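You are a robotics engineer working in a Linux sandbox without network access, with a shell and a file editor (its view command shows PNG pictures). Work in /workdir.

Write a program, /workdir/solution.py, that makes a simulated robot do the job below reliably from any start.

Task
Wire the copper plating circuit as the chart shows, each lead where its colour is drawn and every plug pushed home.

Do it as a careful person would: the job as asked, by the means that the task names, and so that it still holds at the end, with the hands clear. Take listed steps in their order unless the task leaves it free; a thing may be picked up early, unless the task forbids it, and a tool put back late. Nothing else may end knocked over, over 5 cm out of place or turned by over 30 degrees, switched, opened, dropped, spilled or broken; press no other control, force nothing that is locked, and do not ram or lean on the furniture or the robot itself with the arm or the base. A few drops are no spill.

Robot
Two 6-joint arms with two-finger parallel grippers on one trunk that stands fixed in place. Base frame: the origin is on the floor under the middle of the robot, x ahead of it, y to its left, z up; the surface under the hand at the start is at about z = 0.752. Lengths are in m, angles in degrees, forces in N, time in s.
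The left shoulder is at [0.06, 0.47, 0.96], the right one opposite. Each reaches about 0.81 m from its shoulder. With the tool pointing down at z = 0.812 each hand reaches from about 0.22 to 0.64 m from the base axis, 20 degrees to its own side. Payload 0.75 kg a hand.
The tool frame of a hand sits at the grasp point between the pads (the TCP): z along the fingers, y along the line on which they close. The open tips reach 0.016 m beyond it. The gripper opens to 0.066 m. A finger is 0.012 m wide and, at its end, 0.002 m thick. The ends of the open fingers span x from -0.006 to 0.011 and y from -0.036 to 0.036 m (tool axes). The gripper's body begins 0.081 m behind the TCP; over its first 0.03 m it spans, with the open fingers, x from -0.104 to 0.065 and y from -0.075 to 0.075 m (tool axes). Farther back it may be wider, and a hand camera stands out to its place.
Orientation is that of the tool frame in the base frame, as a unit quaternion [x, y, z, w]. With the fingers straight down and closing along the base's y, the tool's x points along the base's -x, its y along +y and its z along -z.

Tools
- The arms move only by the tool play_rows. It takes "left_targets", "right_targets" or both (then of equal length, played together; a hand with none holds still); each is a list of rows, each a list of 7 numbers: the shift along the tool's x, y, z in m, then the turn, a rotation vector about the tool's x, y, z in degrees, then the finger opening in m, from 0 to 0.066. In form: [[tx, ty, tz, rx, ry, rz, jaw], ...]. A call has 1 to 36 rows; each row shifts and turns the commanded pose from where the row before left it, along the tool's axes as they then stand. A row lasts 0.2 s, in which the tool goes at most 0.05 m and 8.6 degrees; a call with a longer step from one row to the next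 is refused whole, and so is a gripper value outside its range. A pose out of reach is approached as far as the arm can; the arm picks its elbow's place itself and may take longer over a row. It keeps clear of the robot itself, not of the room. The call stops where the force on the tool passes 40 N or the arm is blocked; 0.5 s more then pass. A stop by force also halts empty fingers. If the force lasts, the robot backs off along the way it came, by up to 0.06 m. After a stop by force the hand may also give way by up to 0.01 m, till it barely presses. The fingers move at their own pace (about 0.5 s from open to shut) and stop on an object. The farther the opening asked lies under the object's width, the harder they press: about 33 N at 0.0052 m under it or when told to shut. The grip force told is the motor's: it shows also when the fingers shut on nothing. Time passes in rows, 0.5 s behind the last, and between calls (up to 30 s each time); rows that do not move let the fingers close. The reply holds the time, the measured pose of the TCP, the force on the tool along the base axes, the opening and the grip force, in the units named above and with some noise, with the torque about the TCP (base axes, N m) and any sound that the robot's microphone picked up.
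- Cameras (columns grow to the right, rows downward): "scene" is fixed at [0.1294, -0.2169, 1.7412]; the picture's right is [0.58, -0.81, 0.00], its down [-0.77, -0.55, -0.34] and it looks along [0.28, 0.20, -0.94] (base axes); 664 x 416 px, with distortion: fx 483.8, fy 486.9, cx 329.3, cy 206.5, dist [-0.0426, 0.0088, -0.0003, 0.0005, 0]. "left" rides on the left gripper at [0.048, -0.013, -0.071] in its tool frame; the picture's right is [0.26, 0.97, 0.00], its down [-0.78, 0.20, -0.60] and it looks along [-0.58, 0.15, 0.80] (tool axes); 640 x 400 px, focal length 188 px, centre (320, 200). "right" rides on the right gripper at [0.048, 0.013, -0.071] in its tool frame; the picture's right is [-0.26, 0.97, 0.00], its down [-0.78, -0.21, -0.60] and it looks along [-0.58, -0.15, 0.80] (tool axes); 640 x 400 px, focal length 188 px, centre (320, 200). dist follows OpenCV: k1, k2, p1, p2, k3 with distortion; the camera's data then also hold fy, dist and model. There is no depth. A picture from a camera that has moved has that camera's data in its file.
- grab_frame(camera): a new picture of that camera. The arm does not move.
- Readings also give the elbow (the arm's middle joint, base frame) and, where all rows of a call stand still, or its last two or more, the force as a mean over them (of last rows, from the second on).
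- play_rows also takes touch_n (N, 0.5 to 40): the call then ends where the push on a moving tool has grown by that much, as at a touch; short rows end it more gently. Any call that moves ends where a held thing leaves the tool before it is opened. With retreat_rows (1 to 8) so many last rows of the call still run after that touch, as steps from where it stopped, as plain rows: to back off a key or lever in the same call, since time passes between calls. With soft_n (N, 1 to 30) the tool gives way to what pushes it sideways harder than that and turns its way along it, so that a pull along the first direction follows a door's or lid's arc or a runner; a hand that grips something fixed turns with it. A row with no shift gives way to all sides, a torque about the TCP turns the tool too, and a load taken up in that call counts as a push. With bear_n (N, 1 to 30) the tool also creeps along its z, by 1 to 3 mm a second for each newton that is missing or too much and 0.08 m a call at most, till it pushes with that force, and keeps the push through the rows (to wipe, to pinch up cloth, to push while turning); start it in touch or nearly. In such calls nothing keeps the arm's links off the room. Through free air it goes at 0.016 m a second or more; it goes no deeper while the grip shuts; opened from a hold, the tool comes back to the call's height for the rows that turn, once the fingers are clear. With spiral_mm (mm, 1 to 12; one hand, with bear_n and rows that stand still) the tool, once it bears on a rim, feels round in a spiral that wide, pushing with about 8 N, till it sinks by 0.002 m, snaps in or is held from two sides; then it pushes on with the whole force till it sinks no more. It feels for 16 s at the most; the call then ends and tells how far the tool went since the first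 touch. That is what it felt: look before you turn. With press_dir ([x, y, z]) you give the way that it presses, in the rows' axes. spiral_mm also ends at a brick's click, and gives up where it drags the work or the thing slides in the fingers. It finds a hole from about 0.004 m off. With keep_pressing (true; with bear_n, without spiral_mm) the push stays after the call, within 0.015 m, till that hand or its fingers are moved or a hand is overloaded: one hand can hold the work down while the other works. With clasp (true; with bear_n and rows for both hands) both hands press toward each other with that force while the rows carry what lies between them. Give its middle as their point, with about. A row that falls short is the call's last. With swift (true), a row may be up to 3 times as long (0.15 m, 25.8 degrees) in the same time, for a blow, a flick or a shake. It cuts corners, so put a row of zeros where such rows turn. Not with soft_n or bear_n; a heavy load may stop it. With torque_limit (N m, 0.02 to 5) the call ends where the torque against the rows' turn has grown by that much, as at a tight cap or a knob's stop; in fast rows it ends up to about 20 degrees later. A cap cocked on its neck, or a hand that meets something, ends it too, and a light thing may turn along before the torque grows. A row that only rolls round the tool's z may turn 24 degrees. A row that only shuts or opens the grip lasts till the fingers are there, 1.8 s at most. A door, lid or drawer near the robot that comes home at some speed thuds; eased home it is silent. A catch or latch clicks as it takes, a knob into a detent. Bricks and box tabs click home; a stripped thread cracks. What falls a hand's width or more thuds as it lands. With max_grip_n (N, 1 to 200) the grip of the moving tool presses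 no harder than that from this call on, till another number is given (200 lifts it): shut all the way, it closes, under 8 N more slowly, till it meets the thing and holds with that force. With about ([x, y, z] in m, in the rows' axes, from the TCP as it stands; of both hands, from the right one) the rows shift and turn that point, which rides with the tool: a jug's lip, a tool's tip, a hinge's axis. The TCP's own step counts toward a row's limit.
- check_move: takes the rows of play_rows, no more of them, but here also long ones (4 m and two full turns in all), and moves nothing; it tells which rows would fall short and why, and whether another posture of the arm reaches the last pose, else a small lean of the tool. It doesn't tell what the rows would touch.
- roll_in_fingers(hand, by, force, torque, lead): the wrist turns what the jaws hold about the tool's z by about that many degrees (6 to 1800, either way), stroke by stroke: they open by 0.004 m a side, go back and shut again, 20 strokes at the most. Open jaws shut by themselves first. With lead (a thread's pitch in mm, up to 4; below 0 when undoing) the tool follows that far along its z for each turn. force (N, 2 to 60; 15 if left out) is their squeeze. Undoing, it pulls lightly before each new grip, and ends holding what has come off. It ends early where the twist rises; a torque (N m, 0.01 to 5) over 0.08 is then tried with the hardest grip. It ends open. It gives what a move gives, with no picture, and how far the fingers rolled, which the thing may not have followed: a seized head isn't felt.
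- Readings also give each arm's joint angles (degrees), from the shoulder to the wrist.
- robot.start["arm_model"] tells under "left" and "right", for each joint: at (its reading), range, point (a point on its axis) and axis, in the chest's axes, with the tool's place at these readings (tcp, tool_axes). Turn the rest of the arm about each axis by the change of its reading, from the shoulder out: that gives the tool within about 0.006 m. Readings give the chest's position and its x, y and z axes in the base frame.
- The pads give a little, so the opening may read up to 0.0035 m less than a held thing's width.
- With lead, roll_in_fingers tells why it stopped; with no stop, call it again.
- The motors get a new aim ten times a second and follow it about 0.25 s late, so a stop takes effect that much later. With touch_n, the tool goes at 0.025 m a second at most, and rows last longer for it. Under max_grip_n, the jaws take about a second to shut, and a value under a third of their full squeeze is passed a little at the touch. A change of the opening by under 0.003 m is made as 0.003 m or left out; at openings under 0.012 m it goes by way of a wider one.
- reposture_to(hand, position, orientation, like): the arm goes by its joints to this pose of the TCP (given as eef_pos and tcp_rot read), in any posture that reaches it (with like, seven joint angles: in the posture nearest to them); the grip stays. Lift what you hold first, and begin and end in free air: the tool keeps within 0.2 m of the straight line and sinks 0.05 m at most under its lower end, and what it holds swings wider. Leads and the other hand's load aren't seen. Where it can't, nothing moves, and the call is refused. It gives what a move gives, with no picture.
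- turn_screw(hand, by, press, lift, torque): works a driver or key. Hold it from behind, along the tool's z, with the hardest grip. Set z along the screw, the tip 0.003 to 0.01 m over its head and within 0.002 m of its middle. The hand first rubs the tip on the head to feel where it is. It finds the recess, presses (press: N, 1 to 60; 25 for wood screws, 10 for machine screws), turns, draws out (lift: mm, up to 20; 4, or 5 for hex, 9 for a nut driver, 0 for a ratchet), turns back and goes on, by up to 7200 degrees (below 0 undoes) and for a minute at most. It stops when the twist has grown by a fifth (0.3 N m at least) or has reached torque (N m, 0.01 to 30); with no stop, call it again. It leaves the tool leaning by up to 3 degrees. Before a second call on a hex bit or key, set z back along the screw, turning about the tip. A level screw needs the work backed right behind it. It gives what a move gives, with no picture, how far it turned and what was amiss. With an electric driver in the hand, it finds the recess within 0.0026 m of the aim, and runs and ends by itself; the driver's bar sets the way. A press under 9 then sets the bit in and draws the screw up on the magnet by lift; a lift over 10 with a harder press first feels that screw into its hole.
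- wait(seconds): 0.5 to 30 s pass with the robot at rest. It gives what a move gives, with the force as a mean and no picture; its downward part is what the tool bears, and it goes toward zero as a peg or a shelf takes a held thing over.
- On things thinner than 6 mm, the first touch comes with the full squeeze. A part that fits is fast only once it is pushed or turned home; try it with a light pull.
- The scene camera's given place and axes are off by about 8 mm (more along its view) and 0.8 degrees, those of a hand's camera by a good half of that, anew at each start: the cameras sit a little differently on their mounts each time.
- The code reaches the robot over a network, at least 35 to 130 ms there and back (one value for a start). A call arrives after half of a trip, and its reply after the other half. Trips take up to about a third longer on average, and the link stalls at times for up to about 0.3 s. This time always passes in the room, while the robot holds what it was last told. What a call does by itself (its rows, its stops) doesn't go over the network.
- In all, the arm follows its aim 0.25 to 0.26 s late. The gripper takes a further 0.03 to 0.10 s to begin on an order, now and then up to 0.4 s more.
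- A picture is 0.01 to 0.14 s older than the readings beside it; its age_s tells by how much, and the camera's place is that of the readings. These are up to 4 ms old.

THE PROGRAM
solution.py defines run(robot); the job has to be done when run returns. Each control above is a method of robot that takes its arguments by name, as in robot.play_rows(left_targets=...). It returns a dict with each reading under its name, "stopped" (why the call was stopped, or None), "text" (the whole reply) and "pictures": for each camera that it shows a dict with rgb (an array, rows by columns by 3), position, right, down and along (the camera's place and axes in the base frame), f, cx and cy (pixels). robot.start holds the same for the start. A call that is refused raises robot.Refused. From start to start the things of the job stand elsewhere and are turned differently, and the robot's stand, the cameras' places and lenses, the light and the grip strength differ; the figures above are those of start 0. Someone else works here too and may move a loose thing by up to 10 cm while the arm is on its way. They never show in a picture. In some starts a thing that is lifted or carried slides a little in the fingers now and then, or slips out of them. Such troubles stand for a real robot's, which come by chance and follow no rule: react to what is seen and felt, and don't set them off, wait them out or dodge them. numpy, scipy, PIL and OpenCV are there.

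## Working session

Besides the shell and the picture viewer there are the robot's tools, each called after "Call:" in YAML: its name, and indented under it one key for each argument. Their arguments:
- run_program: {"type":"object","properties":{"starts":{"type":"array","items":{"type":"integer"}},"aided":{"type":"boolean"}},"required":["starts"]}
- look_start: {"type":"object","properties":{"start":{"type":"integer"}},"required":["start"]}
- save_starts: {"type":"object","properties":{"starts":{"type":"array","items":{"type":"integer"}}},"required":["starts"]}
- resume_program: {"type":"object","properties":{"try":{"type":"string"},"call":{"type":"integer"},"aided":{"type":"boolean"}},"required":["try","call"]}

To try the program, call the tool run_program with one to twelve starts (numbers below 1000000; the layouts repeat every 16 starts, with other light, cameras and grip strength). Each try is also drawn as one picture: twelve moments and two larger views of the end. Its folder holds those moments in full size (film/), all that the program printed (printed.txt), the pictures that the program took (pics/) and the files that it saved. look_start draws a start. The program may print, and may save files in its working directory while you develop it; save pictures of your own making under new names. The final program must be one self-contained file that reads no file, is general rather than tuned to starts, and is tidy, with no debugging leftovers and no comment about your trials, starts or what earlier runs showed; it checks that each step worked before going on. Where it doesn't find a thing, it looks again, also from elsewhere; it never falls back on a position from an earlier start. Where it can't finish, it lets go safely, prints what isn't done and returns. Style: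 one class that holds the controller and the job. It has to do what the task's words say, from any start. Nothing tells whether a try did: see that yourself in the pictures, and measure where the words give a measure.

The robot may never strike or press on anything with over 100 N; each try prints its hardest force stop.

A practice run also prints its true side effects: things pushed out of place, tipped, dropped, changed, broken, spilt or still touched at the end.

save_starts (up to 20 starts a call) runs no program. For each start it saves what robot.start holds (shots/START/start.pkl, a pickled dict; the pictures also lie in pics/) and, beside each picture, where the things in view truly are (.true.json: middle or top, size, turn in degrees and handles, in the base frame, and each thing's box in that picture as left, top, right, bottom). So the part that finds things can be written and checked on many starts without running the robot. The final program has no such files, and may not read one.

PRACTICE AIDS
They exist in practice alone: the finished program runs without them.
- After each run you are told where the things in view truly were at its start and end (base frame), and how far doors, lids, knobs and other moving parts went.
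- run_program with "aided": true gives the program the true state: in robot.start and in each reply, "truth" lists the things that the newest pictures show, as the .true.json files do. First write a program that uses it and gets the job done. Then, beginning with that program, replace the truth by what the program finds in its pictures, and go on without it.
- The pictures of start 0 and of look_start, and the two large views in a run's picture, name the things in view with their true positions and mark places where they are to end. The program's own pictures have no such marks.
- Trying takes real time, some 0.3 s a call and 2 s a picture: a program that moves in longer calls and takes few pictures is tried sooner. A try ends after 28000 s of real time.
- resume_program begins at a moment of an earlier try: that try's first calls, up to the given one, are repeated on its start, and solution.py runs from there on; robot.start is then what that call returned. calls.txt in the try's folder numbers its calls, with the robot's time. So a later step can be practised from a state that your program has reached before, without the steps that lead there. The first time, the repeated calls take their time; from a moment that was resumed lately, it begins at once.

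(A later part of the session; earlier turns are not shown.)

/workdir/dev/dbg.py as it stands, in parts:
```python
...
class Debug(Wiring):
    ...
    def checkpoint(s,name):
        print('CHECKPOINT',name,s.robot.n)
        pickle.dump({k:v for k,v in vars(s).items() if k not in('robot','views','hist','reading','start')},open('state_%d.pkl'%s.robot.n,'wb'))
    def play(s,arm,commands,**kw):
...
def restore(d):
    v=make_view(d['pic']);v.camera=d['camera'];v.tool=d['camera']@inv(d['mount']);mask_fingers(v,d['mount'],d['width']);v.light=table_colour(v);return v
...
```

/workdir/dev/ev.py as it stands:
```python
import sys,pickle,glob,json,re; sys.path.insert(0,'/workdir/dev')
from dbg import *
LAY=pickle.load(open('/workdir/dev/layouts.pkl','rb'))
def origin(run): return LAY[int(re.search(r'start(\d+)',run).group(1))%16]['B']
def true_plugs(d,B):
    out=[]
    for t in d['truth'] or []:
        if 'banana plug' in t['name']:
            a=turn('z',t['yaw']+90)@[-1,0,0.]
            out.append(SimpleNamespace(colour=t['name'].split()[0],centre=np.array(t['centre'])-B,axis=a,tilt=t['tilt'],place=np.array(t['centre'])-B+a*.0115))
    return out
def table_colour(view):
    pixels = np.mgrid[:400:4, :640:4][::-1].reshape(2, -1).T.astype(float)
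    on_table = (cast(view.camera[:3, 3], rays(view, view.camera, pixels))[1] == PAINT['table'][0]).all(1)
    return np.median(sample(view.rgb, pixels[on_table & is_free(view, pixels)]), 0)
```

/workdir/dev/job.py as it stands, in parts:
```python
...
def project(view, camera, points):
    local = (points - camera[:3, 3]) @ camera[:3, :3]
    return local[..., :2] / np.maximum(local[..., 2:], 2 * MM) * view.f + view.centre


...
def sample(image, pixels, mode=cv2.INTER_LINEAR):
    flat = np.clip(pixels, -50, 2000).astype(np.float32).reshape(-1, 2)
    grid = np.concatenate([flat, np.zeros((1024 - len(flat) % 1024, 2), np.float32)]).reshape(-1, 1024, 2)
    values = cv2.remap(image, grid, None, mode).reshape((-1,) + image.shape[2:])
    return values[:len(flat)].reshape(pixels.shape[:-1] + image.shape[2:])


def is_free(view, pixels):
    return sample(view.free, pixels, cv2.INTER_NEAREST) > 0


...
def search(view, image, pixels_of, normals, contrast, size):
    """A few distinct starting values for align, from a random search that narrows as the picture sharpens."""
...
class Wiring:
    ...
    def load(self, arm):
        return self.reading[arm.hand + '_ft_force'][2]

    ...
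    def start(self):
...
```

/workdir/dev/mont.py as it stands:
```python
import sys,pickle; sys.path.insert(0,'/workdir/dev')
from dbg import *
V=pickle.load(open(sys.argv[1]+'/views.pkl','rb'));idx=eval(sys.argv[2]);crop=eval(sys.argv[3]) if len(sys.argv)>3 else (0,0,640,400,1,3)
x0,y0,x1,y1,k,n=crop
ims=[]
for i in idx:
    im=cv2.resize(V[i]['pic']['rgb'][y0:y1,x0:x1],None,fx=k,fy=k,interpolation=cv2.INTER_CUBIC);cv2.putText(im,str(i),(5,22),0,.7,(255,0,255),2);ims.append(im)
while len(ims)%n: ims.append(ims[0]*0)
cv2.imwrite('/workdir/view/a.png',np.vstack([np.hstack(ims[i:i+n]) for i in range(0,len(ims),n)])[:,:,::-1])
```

Call:
run_program:
  starts: [114,115,130,131]
  aided: true

```text
start 114: the program ran to its end; ended at 30 s after 16 calls; force stops 0; side effects: pl red plug a is still touched; picture: runs/016_start114/film.png
truly, at the start (base frame, m): red test lead middle [0.591, 0.305, 0.743]; red banana plug middle [0.452, 0.263, 0.747], turned -64.0 degrees; red banana plug middle [0.471, 0.224, 0.747], turned -65.0 degrees; yellow test lead middle [0.613, -0.201, 0.742]; yellow banana plug middle [0.466, -0.211, 0.747], turned -68.0 degrees; yellow banana plug middle [0.482, -0.252, 0.747], turned -68.0 degrees; blue test lead middle [0.495, 0.3, 0.743]; blue banana plug middle [0.365, 0.33, 0.747], turned -115.0 degrees; blue banana plug middle [0.346, 0.29, 0.747], turned -114.0 degrees; black test lead middle [0.541, -0.289, 0.743]; black banana plug middle [0.397, -0.274, 0.747], turned -87.0 degrees; black banana plug middle [0.399, -0.318, 0.747], turned -87.0 degrees
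truly, at the end (base frame, m): red test lead middle [0.588, 0.304, 0.755]; red banana plug middle [0.454, 0.263, 0.804], turned -66.0 degrees; red banana plug middle [0.471, 0.224, 0.747], turned -65.0 degrees; yellow test lead middle [0.613, -0.201, 0.742]; yellow banana plug middle [0.466, -0.211, 0.747], turned -68.0 degrees; yellow banana plug middle [0.482, -0.252, 0.747], turned -68.0 degrees; blue test lead middle [0.497, 0.299, 0.748]; blue banana plug middle [0.365, 0.33, 0.747], turned -115.0 degrees; blue banana plug middle [0.353, 0.288, 0.747], turned -121.0 degrees; black test lead middle [0.541, -0.289, 0.743]; black banana plug middle [0.397, -0.274, 0.747], turned -87.0 degrees; black banana plug middle [0.399, -0.318, 0.747], turned -87.0 degrees; red bottle cap middle [0.565, 0.588, 0.76], turned -90.0 degrees; green bottle cap middle [0.65, 0.588, 0.76], turned -90.0 degrees; wiring chart middle [0.784, 0.054, 0.873], turned -101.0 degrees; centrifuge rotor middle [0.385, -0.475, 0.761], turned -90.0 degrees
CRASH AttributeError("Can't get local object 'go.<locals>.<lambda>'") home 0, calls 16, clock 30, real 39 []

start 115: the program ran to its end; ended at 29 s after 16 calls; force stops 0; side effects: pl red plug a is still touched; picture: runs/016_start115/film.png
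truly, at the start (base frame, m): red test lead middle [0.481, 0.182, 0.743]; red banana plug middle [0.335, 0.19, 0.747], turned -86.0 degrees; red banana plug middle [0.34, 0.146, 0.747], turned -85.0 degrees; yellow test lead middle [0.42, -0.262, 0.742]; yellow banana plug middle [0.273, -0.245, 0.747], turned -80.0 degrees; yellow banana plug middle [0.281, -0.288, 0.747], turned -80.0 degrees; blue test lead middle [0.476, 0.229, 0.743]; blue banana plug middle [0.336, 0.273, 0.747], turned -101.0 degrees; blue banana plug middle [0.333, 0.228, 0.747], turned -95.0 degrees; black test lead middle [0.578, -0.331, 0.743]; black banana plug middle [0.433, -0.335, 0.747], turned -80.0 degrees; black banana plug middle [0.441, -0.378, 0.747], turned -80.0 degrees; wiring chart middle [0.751, 0.051, 0.873], turned -107.0 degrees
truly, at the end (base frame, m): red test lead middle [0.478, 0.18, 0.757]; red banana plug middle [0.336, 0.189, 0.808], turned -84.0 degrees; red banana plug middle [0.34, 0.146, 0.747], turned -85.0 degrees; yellow test lead middle [0.42, -0.262, 0.742]; yellow banana plug middle [0.273, -0.245, 0.747], turned -80.0 degrees; yellow banana plug middle [0.281, -0.288, 0.747], turned -80.0 degrees; blue test lead middle [0.476, 0.229, 0.743]; blue banana plug middle [0.336, 0.273, 0.747], turned -101.0 degrees; blue banana plug middle [0.333, 0.228, 0.747], turned -95.0 degrees; black test lead middle [0.578, -0.331, 0.743]; black banana plug middle [0.433, -0.335, 0.747], turned -80.0 degrees; red bottle cap middle [0.515, 0.538, 0.76], turned -90.0 degrees; centrifuge rotor middle [0.335, -0.525, 0.761], turned -90.0 degrees; wiring chart middle [0.751, 0.051, 0.873], turned -107.0 degrees; green bottle cap middle [0.6, 0.538, 0.76], turned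 -90.0 degrees; centrifuge lid middle [0.555, -0.525, 0.777], turned -90.0 degrees
CRASH AttributeError("Can't get local object 'go.<locals>.<lambda>'") home 0, calls 16, clock 29, real 38 []

start 130: the program ran to its end; ended at 29 s after 16 calls; force stops 0; side effects: pl red plug b is still touched; picture: runs/016_start130/film.png
truly, at the start (base frame, m): red test lead middle [0.591, 0.305, 0.743]; red banana plug middle [0.452, 0.263, 0.747], turned -64.0 degrees; red banana plug middle [0.471, 0.224, 0.747], turned -65.0 degrees; yellow test lead middle [0.613, -0.201, 0.742]; yellow banana plug middle [0.466, -0.211, 0.747], turned -68.0 degrees; yellow banana plug middle [0.482, -0.252, 0.747], turned -68.0 degrees; blue test lead middle [0.495, 0.3, 0.743]; blue banana plug middle [0.365, 0.33, 0.747], turned -115.0 degrees; blue banana plug middle [0.346, 0.29, 0.747], turned -114.0 degrees; black test lead middle [0.541, -0.289, 0.743]; black banana plug middle [0.397, -0.274, 0.747], turned -87.0 degrees; black banana plug middle [0.399, -0.318, 0.747], turned -87.0 degrees; centrifuge rotor middle [0.385, -0.475, 0.761], turned -90.0 degrees
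truly, at the end (base frame, m): red test lead middle [0.588, 0.3, 0.757]; red banana plug middle [0.452, 0.263, 0.747], turned -64.0 degrees; red banana plug middle [0.468, 0.221, 0.805], turned -65.0 degrees; yellow test lead middle [0.613, -0.201, 0.742]; yellow banana plug middle [0.466, -0.211, 0.747], turned -68.0 degrees; yellow banana plug middle [0.482, -0.252, 0.747], turned -68.0 degrees; blue test lead middle [0.495, 0.3, 0.743]; blue banana plug middle [0.365, 0.33, 0.747], turned -115.0 degrees; blue banana plug middle [0.346, 0.29, 0.747], turned -114.0 degrees; black test lead middle [0.541, -0.289, 0.743]; black banana plug middle [0.397, -0.274, 0.747], turned -87.0 degrees; black banana plug middle [0.399, -0.318, 0.747], turned -87.0 degrees; wiring chart middle [0.784, 0.054, 0.873], turned -101.0 degrees; red bottle cap middle [0.565, 0.588, 0.76], turned -90.0 degrees; centrifuge rotor middle [0.385, -0.475, 0.761], turned -90.0 degrees; green bottle cap middle [0.65, 0.588, 0.76], turned -90.0 degrees
CRASH AttributeError("Can't get local object 'go.<locals>.<lambda>'") home 0, calls 16, clock 29, real 36 []

start 131: the program ran to its end; ended at 31 s after 16 calls; force stops 0; side effects: pl red plug b is still touched; picture: runs/016_start131/film.png
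truly, at the start (base frame, m): red test lead middle [0.481, 0.182, 0.743]; red banana plug middle [0.335, 0.19, 0.747], turned -86.0 degrees; red banana plug middle [0.34, 0.146, 0.747], turned -85.0 degrees; yellow test lead middle [0.42, -0.262, 0.742]; yellow banana plug middle [0.273, -0.245, 0.747], turned -80.0 degrees; yellow banana plug middle [0.281, -0.288, 0.747], turned -80.0 degrees; blue test lead middle [0.476, 0.229, 0.743]; blue banana plug middle [0.336, 0.273, 0.747], turned -101.0 degrees; blue banana plug middle [0.333, 0.228, 0.747], turned -95.0 degrees; black test lead middle [0.578, -0.331, 0.743]; black banana plug middle [0.433, -0.335, 0.747], turned -80.0 degrees; black banana plug middle [0.441, -0.378, 0.747], turned -80.0 degrees
truly, at the end (base frame, m): red test lead middle [0.478, 0.183, 0.76]; red banana plug middle [0.335, 0.19, 0.747], turned -86.0 degrees; red banana plug middle [0.34, 0.146, 0.81], turned -85.0 degrees; yellow test lead middle [0.42, -0.262, 0.742]; yellow banana plug middle [0.273, -0.245, 0.747], turned -80.0 degrees; yellow banana plug middle [0.281, -0.288, 0.747], turned -80.0 degrees; blue test lead middle [0.476, 0.228, 0.743]; blue banana plug middle [0.336, 0.273, 0.747], turned -101.0 degrees; blue banana plug middle [0.333, 0.228, 0.747], turned -95.0 degrees; black test lead middle [0.578, -0.331, 0.743]; black banana plug middle [0.433, -0.335, 0.747], turned -80.0 degrees; black banana plug middle [0.441, -0.378, 0.747], turned -80.0 degrees; centrifuge rotor middle [0.335, -0.525, 0.761], turned -90.0 degrees; wiring chart middle [0.751, 0.051, 0.873], turned -107.0 degrees; red bottle cap middle [0.515, 0.538, 0.76], turned -90.0 degrees; centrifuge lid middle [0.555, -0.525, 0.777],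 turned -90.0 degrees
CRASH AttributeError("Can't get local object 'go.<locals>.<lambda>'") home 0, calls 16, clock 31, real 39 []
```

```bash
cd /workdir; sed -i "s/if k not in('robot','views','hist','reading','start')/if k not in('robot','views','hist','reading') and not callable(v)/" dev/dbg.py; grep -n callable dev/dbg.py
```

```text
36:        pickle.dump({k:v for k,v in vars(s).items() if k not in('robot','views','hist','reading') and not callable(v)},open('state_%d.pkl'%s.robot.n,'wb'))
```

Call:
run_program:
  starts: [114,115,130,131]
  aided: true

```text
start 114: the program ran to its end; ended at 55 s after 40 calls; force stops 0; side effects: pl red plug a is still touched; picture: runs/017_start114/film.png
truly, at the start (base frame, m): red test lead middle [0.591, 0.305, 0.743]; red banana plug middle [0.452, 0.263, 0.747], turned -64.0 degrees; red banana plug middle [0.471, 0.224, 0.747], turned -65.0 degrees; yellow test lead middle [0.613, -0.201, 0.742]; yellow banana plug middle [0.466, -0.211, 0.747], turned -68.0 degrees; yellow banana plug middle [0.482, -0.252, 0.747], turned -68.0 degrees; blue test lead middle [0.495, 0.3, 0.743]; blue banana plug middle [0.365, 0.33, 0.747], turned -115.0 degrees; blue banana plug middle [0.346, 0.29, 0.747], turned -114.0 degrees; black test lead middle [0.541, -0.289, 0.743]; black banana plug middle [0.397, -0.274, 0.747], turned -87.0 degrees; black banana plug middle [0.399, -0.318, 0.747], turned -87.0 degrees
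truly, at the end (base frame, m): red test lead middle [0.536, 0.152, 0.817]; red banana plug middle [0.518, 0.045, 0.906], turned -105.0 degrees; yellow test lead middle [0.613, -0.201, 0.742]; yellow banana plug middle [0.466, -0.211, 0.747], turned -68.0 degrees; yellow banana plug middle [0.482, -0.252, 0.747], turned -68.0 degrees; blue test lead middle [0.485, 0.259, 0.743]; blue banana plug middle [0.365, 0.331, 0.747], turned -128.0 degrees; blue banana plug middle [0.345, 0.286, 0.747], turned -138.0 degrees; black test lead middle [0.541, -0.289, 0.743]; black banana plug middle [0.397, -0.274, 0.747], turned -87.0 degrees; black banana plug middle [0.399, -0.318, 0.747], turned -87.0 degrees; wiring chart middle [0.784, 0.054, 0.873], turned -101.0 degrees; centrifuge rotor middle [0.385, -0.475, 0.761], turned -90.0 degrees; centrifuge lid middle [0.605, -0.475, 0.777], turned -90.0 degrees
 home 0, calls 40, clock 54, real 114 []

start 115: the program ran to its end; ended at 54 s after 40 calls; force stops 0; side effects: pl red plug a is still touched; picture: runs/017_start115/film.png
truly, at the start (base frame, m): red test lead middle [0.481, 0.182, 0.743]; red banana plug middle [0.335, 0.19, 0.747], turned -86.0 degrees; red banana plug middle [0.34, 0.146, 0.747], turned -85.0 degrees; yellow test lead middle [0.42, -0.262, 0.742]; yellow banana plug middle [0.273, -0.245, 0.747], turned -80.0 degrees; yellow banana plug middle [0.281, -0.288, 0.747], turned -80.0 degrees; blue test lead middle [0.476, 0.229, 0.743]; blue banana plug middle [0.336, 0.273, 0.747], turned -101.0 degrees; blue banana plug middle [0.333, 0.228, 0.747], turned -95.0 degrees; black test lead middle [0.578, -0.331, 0.743]; black banana plug middle [0.433, -0.335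, 0.747], turned -80.0 degrees; black banana plug middle [0.441, -0.378, 0.747], turned -80.0 degrees; wiring chart middle [0.751, 0.051, 0.873], turned -107.0 degrees
truly, at the end (base frame, m): red test lead middle [0.508, 0.07, 0.816]; red banana plug middle [0.467, -0.003, 0.904], turned -104.0 degrees; red banana plug middle [0.358, 0.172, 0.747], turned 66.0 degrees; yellow test lead middle [0.42, -0.262, 0.742]; yellow banana plug middle [0.273, -0.245, 0.747], turned -80.0 degrees; yellow banana plug middle [0.281, -0.288, 0.747], turned -80.0 degrees; blue test lead middle [0.466, 0.2, 0.742]; blue banana plug middle [0.337, 0.276, 0.747], turned -114.0 degrees; blue banana plug middle [0.327, 0.227, 0.747], turned -107.0 degrees; black test lead middle [0.578, -0.331, 0.743]; black banana plug middle [0.433, -0.335, 0.747], turned -80.0 degrees; wiring chart middle [0.751, 0.051, 0.873], turned -107.0 degrees; centrifuge rotor middle [0.335, -0.525, 0.761], turned -90.0 degrees; centrifuge lid middle [0.555, -0.525, 0.777], turned -90.0 degrees
 home 0, calls 40, clock 54, real 115 []

start 130: the program ran to its end; ended at 56 s after 40 calls; force stops 0; side effects: pl red plug b is still touched; picture: runs/017_start130/film.png
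truly, at the start (base frame, m): red test lead middle [0.591, 0.305, 0.743]; red banana plug middle [0.452, 0.263, 0.747], turned -64.0 degrees; red banana plug middle [0.471, 0.224, 0.747], turned -65.0 degrees; yellow test lead middle [0.613, -0.201, 0.742]; yellow banana plug middle [0.466, -0.211, 0.747], turned -68.0 degrees; yellow banana plug middle [0.482, -0.252, 0.747], turned -68.0 degrees; blue test lead middle [0.495, 0.3, 0.743]; blue banana plug middle [0.365, 0.33, 0.747], turned -115.0 degrees; blue banana plug middle [0.346, 0.29, 0.747], turned -114.0 degrees; black test lead middle [0.541, -0.289, 0.743]; black banana plug middle [0.397, -0.274, 0.747], turned -87.0 degrees; black banana plug middle [0.399, -0.318, 0.747], turned -87.0 degrees; centrifuge rotor middle [0.385, -0.475, 0.761], turned -90.0 degrees
truly, at the end (base frame, m): red test lead middle [0.548, 0.137, 0.812]; red banana plug middle [0.396, 0.255, 0.747], turned -110.0 degrees; red banana plug middle [0.514, 0.046, 0.906], turned -104.0 degrees; yellow test lead middle [0.613, -0.201, 0.742]; yellow banana plug middle [0.466, -0.211, 0.747], turned -68.0 degrees; yellow banana plug middle [0.482, -0.252, 0.747], turned -68.0 degrees; blue test lead middle [0.497, 0.277, 0.743]; blue banana plug middle [0.373, 0.32, 0.747], turned -124.0 degrees; blue banana plug middle [0.347, 0.291, 0.747], turned -115.0 degrees; black test lead middle [0.541, -0.289, 0.743]; black banana plug middle [0.397, -0.274, 0.747], turned -87.0 degrees; black banana plug middle [0.399, -0.318, 0.747], turned -87.0 degrees; wiring chart middle [0.784, 0.054, 0.873], turned -101.0 degrees; centrifuge rotor middle [0.385, -0.475, 0.761], turned -90.0 degrees; centrifuge lid middle [0.605, -0.475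, 0.777], turned -90.0 degrees
 home 0, calls 40, clock 56, real 114 []

start 131: the program ran to its end; ended at 58 s after 40 calls; force stops 0; side effects: pl red plug b is still touched; picture: runs/017_start131/film.png
truly, at the start (base frame, m): red test lead middle [0.481, 0.182, 0.743]; red banana plug middle [0.335, 0.19, 0.747], turned -86.0 degrees; red banana plug middle [0.34, 0.146, 0.747], turned -85.0 degrees; yellow test lead middle [0.42, -0.262, 0.742]; yellow banana plug middle [0.273, -0.245, 0.747], turned -80.0 degrees; yellow banana plug middle [0.281, -0.288, 0.747], turned -80.0 degrees; blue test lead middle [0.476, 0.229, 0.743]; blue banana plug middle [0.336, 0.273, 0.747], turned -101.0 degrees; blue banana plug middle [0.333, 0.228, 0.747], turned -95.0 degrees; black test lead middle [0.578, -0.331, 0.743]; black banana plug middle [0.433, -0.335, 0.747], turned -80.0 degrees; black banana plug middle [0.441, -0.378, 0.747], turned -80.0 degrees
truly, at the end (base frame, m): red test lead middle [0.497, 0.084, 0.812]; red banana plug middle [0.342, 0.194, 0.747], turned -108.0 degrees; red banana plug middle [0.468, -0.002, 0.905], turned -105.0 degrees; yellow test lead middle [0.42, -0.262, 0.742]; yellow banana plug middle [0.273, -0.245, 0.747], turned -80.0 degrees; yellow banana plug middle [0.281, -0.288, 0.747], turned -80.0 degrees; blue test lead middle [0.477, 0.244, 0.743]; blue banana plug middle [0.336, 0.273, 0.747], turned -101.0 degrees; blue banana plug middle [0.333, 0.228, 0.747], turned -95.0 degrees; black test lead middle [0.578, -0.331, 0.743]; black banana plug middle [0.433, -0.335, 0.747], turned -80.0 degrees; black banana plug middle [0.441, -0.378, 0.747], turned -80.0 degrees; wiring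 chart middle [0.751, 0.051, 0.873], turned -107.0 degrees; centrifuge rotor middle [0.335, -0.525, 0.761], turned -90.0 degrees; centrifuge lid middle [0.555, -0.525, 0.777], turned -90.0 degrees
 home 0, calls 40, clock 58, real 111 []
```

```bash
cd /workdir; grep "margin\|look" runs/017_start115/log.txt | cut -c1-60 | tr '\n' ';'; python3 dev/mont.py runs/017_start115 "range(5,15)" "(170,0,490,400,1,5)"; cp view/a.png view/b.png; python3 dev/mont.py runs/017_start130 "range(5,15)" "(170,0,490,400,1,5)"
```

```text
#3 look 0 right True q 0.55 n 212 s 1.5 [ 0.5 -4.5 -1.5] [0.;#6 look 1 left True q 0.59 n 161 s 1.1 [-1.9 -1.2  2.5] [-0.;#9 look 2 left True q 0.42 n 120 s 0.4 [ 0.2 -1.1  0.2] [ 0.;#11 look 3 left False None;#16 look 4 left True q 0.41 n 96 s 0.2 [-0.2 -0.7 -0. ] [ 0.;#17 look 5 right True q 0.60 n 512 s 0.6 [-1.4  2.7  1.1] [-;margin 34.68898559860548;#19 look 6 right True q 0.60 n 514 s 0.2 [-0.7  0.6  0.2] [ ;margin 16.88715984787835;#21 look 7 right True q 0.60 n 516 s 0.1 [-0.3  0.3  0.2] [-;margin 13.084629293121175;#23 look 8 right True q 0.60 n 509 s 0.0 [-0.3  0.1  0.1] [-;margin 17.139879944815185;#25 look 9 right True q 0.61 n 509 s 0.1 [-0.3 -0.   0. ] [ ;margin 50.553233088677544;#27 look 10 right True q 0.58 n 511 s 0.1 [-0.3 -0.   0.1] [;#29 look 11 right True q 0.59 n 517 s 0.1 [-0.2 -0.1 -0. ] [;margin 46.61813221120582;#31 look 12 right True q 0.59 n 524 s 0.1 [-0.1  0.2  0.2] [;margin 38.403669760577344;#33 look 13 right True q 0.60 n 525 s 0.1 [-0.1  0.1  0.2] [;margin 30.409482138410866;#35 look 14 right True q 0.62 n 519 s 0.0 [-0.2  0.1  0.2] [;margin 16.56567564979735;#37 look 15 right True q 0.61 n 516 s 0.0 [-0.2  0.1  0.1] [;margin 26.81953202612818;#39 look 16 right True q 0.60 n 520 s 0.0 [-0.2  0.1  0.1] [;#40 look 17 left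 True q 0.60 n 195 s 0.4 [-0.8  0.2  0.3] [-;
```

View /workdir/view/b.png

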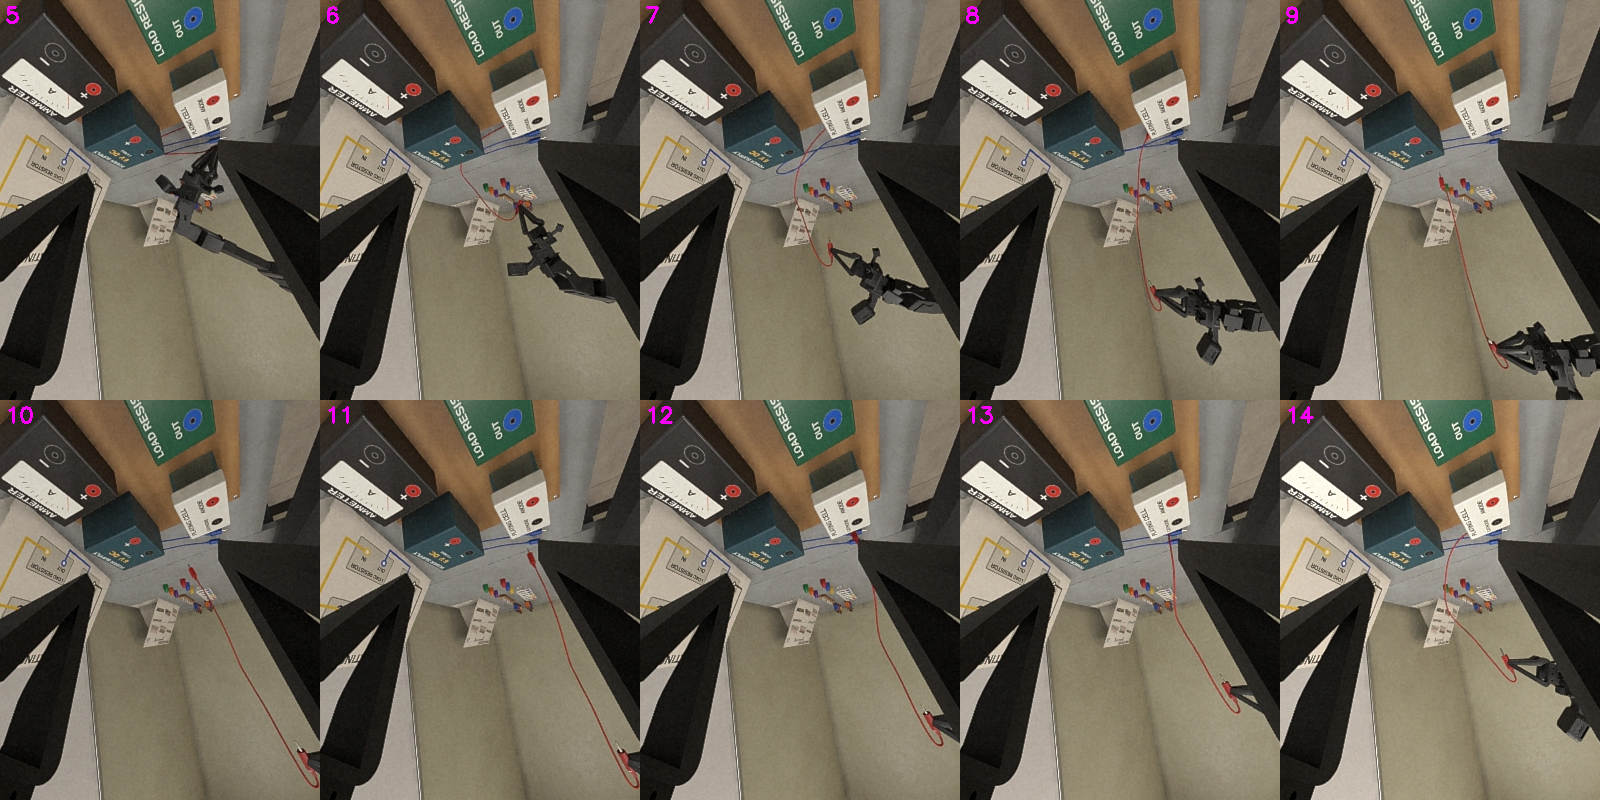

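```bash
cd /workdir; python3 - <<'E'
import cv2,glob,numpy as np
ims=[]
for s in (114,115,130,131):
    f=sorted(glob.glob('runs/017_start%d/film/*'%s))
    row=[]
    for k in (-4,-2,-1):
        im=cv2.imread(f[k]);h,w=im.shape[:2];row.append(cv2.resize(im[h//6:,:w*2//3],(500,390)))
    ims.append(np.vstack(row[1:]))
cv2.imwrite('view/a.png',np.hstack(ims))
E
grep "held" runs/017_start1*/log.txt | grep -v truth
```

```text
runs/017_start114/log.txt:  * held red [14.6 -0.1 22.1] ang 52.0 lean -0.6 q 0.61  0.61 0.61
runs/017_start114/log.txt:  * held red [14.6  0.  22.1] ang 51.3 lean 0.2 q 0.50  0.50 0.46
runs/017_start115/log.txt:  * held red [16.4 -0.3 22.2] ang 53.6 lean -1.0 q 0.64  0.64 0.64
runs/017_start115/log.txt:  * held red [16.5 -0.3 21.9] ang 54.8 lean -0.8 q 0.60  0.60 0.59
runs/017_start130/log.txt:  * held red [16.4 -0.4 19.9] ang 53.5 lean -1.5 q 0.65  0.65 0.65
runs/017_start130/log.txt:  * held red [16.6 -0.5 19.5] ang 53.0 lean -1.6 q 0.45  0.45 0.51
runs/017_start131/log.txt:  * held red [15.4  0.1 21.4] ang 53.0 lean 0.2 q 0.58  0.58 0.58
runs/017_start131/log.txt:  * held red [15.5  0.  21.1] ang 53.1 lean 0.1 q 0.59  0.59 0.57
```

View /workdir/view/a.png

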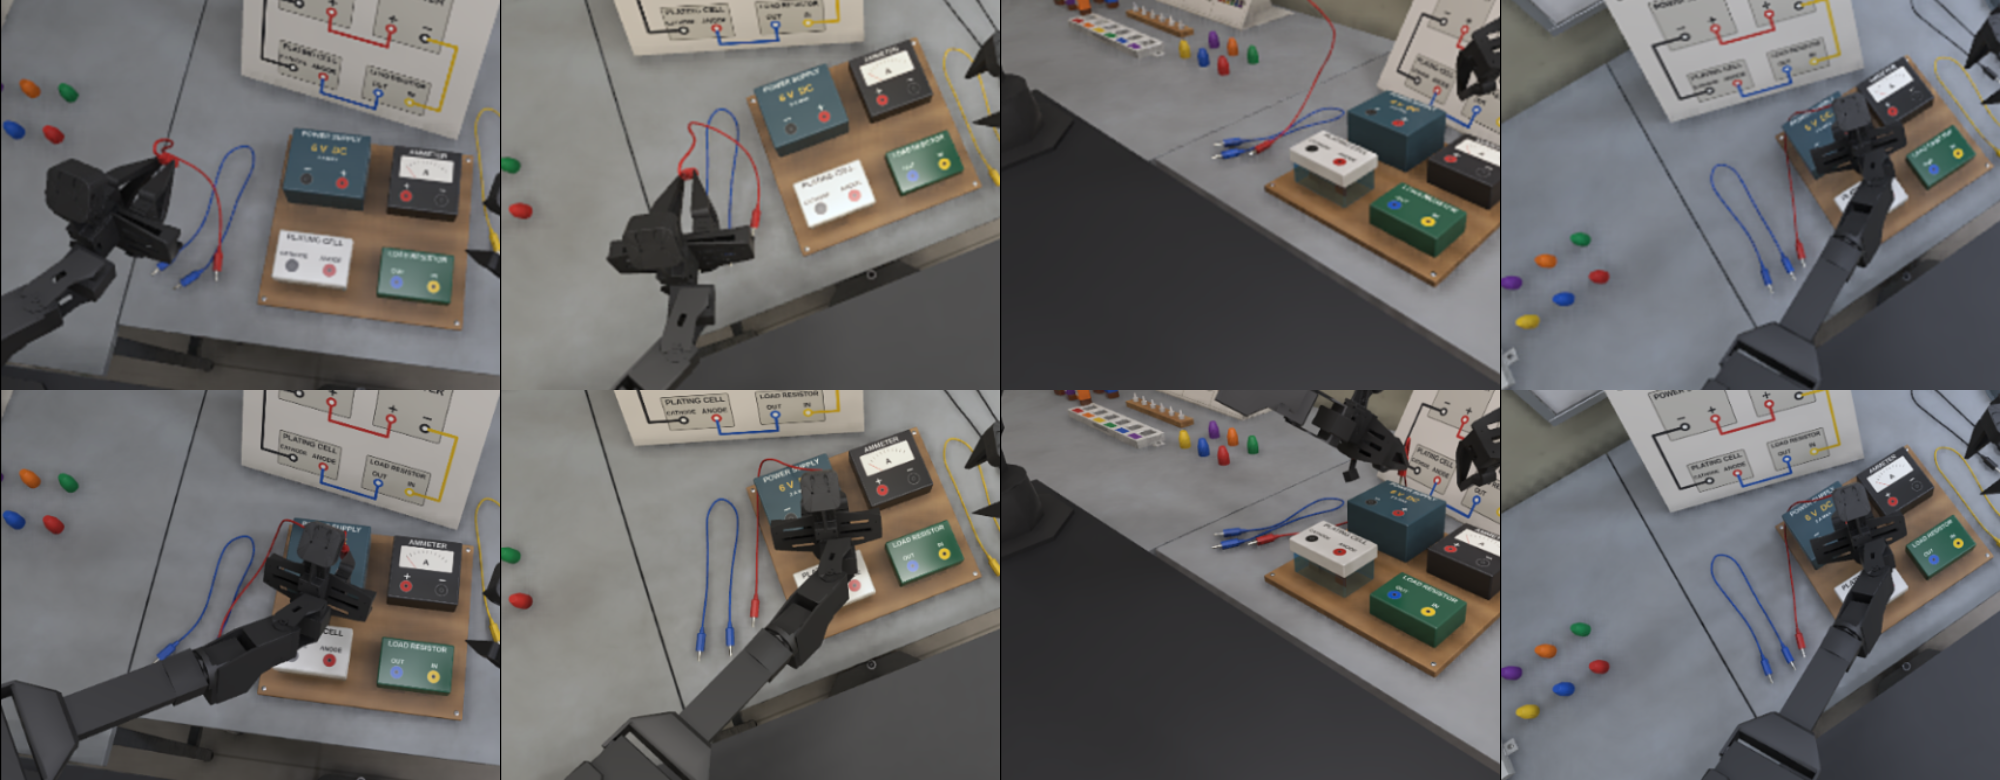

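```bash
cd /workdir; python3 - <<'E'
import cv2,glob,numpy as np,pickle
ims=[]
for s in (101,112,114,115):
    V=pickle.load(open('runs/015_start%d/views.pkl'%s,'rb'))
    ims.append(cv2.resize(V[-4]['pic']['rgb'][:300,80:560],None,fx=1.6,fy=1.6)[::-1,::-1,::-1])
cv2.imwrite('view/a.png',np.vstack([np.hstack(ims[:2]),np.hstack(ims[2:])]))
import re
for s in (101,112,114,115):
    D={}
    for l in open('runs/015_start%d/log.txt'%s):
        m=re.match(r'  \* inspect (.*?) (red|blue|yellow|black) .* q ([\d.]+) sh ([\d.]+).*gap (.*)',l)
        if m: D.setdefault(m[1],[]).append('%5s/%s/%s'%(m[5],m[3][1:],m[4]))
    print(s)
    for k in D: print('  %-10s'%k,*D[k])
E
```

```text
101
  ammeter +    0.5/.58/1.00   0.0/.00/0.00   1.9/.58/1.00  -0.2/.65/1.00
  supply +     2.2/.63/1.00   0.3/.68/1.00   2.0/.58/0.97   0.0/.00/0.00
  load out     0.0/.00/0.00   2.2/.49/1.00   3.8/.24/0.07   2.1/.43/1.00
  anode        1.2/.56/0.51   0.5/.67/1.00   0.0/.00/0.00   0.6/.65/1.00
  ammeter -    1.3/.72/1.00   1.4/.57/0.36   0.6/.68/1.00   0.9/.71/1.00
  load in      0.0/.00/0.00   2.0/.55/1.00   4.3/.48/0.73   1.2/.53/1.00
  supply -    -0.3/.75/1.00   0.6/.80/1.00   0.2/.78/1.00   0.0/.00/0.00
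  cathode     11.6/.13/1.00  -2.6/.16/1.00   0.0/.00/0.00  -1.5/.14/1.00
112
  ammeter +    0.4/.58/1.00   0.0/.00/0.00   0.2/.56/1.00  -0.7/.62/1.00
  supply +     1.3/.62/1.00  -0.0/.61/1.00   7.3/.62/0.59   0.0/.00/0.00
  load out     0.0/.00/0.00   2.2/.47/1.00   0.0/.00/0.00   2.4/.45/1.00
  anode        0.6/.47/0.59   0.1/.64/1.00   0.0/.00/0.00   1.1/.67/1.00
  ammeter -    1.4/.72/1.00   0.0/.00/0.00   0.4/.71/1.00   0.6/.70/1.00
  load in      0.0/.00/0.00   1.9/.60/1.00   5.5/.53/0.59   2.4/.53/1.00
  supply -     0.1/.75/1.00  -0.2/.73/1.00   0.6/.71/1.00   0.0/.00/0.00
  cathode      1.8/.51/1.00  -1.6/.63/1.00   0.0/.00/0.00   1.2/.64/1.00
114
  ammeter +    0.6/.53/1.00   0.0/.00/0.00   0.3/.57/1.00  -0.5/.66/1.00
  supply +     0.6/.56/1.00   0.7/.66/1.00   2.2/.57/0.76   0.0/.00/0.00
  load out     0.0/.00/0.00   2.3/.47/1.00   3.2/.22/0.10   1.3/.45/1.00
  anode        0.0/.00/0.27   4.5/.03/1.00   0.0/.00/0.00  11.3/.04/1.00
  ammeter -    1.1/.70/1.00   3.0/.51/0.28   0.1/.68/1.00   0.8/.71/1.00
  load in      0.0/.00/0.00   1.9/.60/1.00   5.1/.46/0.70   2.3/.52/1.00
  supply -    -0.4/.68/1.00   0.9/.80/1.00   1.9/.69/1.00   0.0/.00/0.00
  cathode      0.2/.42/0.93  -0.3/.60/1.00   0.0/.00/0.00   0.8/.65/1.00
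115
  ammeter +    0.5/.59/1.00   0.0/.00/0.00   2.1/.58/1.00  -0.1/.66/1.00
  supply +     2.3/.60/1.00   0.9/.66/1.00  11.4/.59/0.47   0.0/.00/0.00
  load out     0.0/.00/0.00   1.9/.45/1.00  12.1/.00/0.00   2.5/.45/1.00
  anode        0.0/.00/0.14  12.4/.03/1.00   0.0/.00/0.00  11.5/.04/1.00
  ammeter -    1.0/.72/1.00   2.5/.68/0.32  -0.0/.64/1.00   0.3/.69/1.00
  load in      0.0/.00/0.00   1.6/.60/1.00   3.1/.53/0.44   2.2/.53/1.00
  supply -    -0.4/.76/1.00   0.6/.80/1.00   1.6/.72/1.00   0.0/.00/0.00
  cathode     -0.5/.49/0.78  -1.1/.61/1.00   0.0/.00/0.00   1.3/.65/1.00
```

View /workdir/view/a.png

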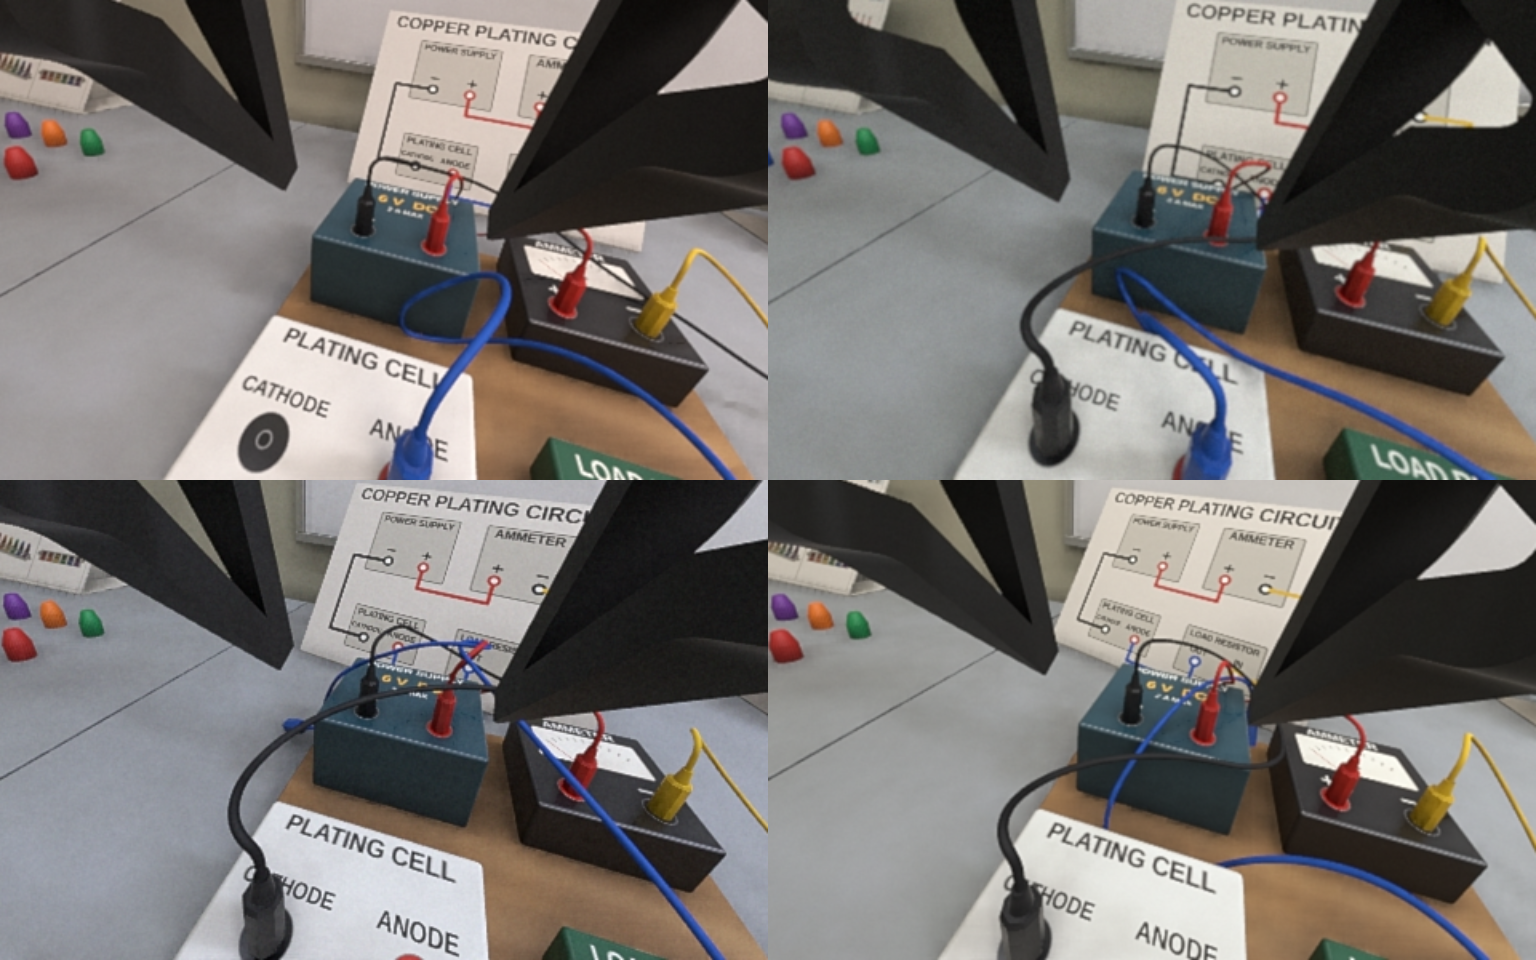

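```bash
cd /workdir/dev; cat > t33.py <<'E'
from ev import *
seen={}
for r in sorted(glob.glob('/workdir/runs/01[157]_*')):
    n=int(re.search(r'start(\d+)',r).group(1))%16
    if n in seen: continue
    try: V=pickle.load(open(r+'/views.pkl','rb'))
    except Exception: continue
    ims=[]
    for hand in ('left','right'):
        d=[d for d in V if d['hand']==hand and abs(d['camera'][1,3])>.2][0]
        v=restore(d);y0=.42 if hand=='left' else -.15
        g=np.mgrid[.29:-.2:-.0012,y0:y0-.27:-.0012].transpose(1,2,0);P=np.dstack([g,np.zeros(g.shape[:2])])
        px=project(v,v.camera,P);im=(sample(v.rgb,px)*is_free(v,px)[...,None]).astype(np.uint8).copy()
        ims.append(im)
    im=np.hstack(ims);cv2.putText(im,str(n),(5,22),0,.7,(255,0,255),2);seen[n]=im
ims=[seen[k] for k in sorted(seen)]
while len(ims)%4: ims.append(ims[0]*0)
cv2.imwrite('/workdir/view/a.png',np.vstack([np.hstack(ims[i:i+4]) for i in range(0,len(ims),4)])[:,:,::-1])
E
python3 t33.py
```

```text
(no output)
```

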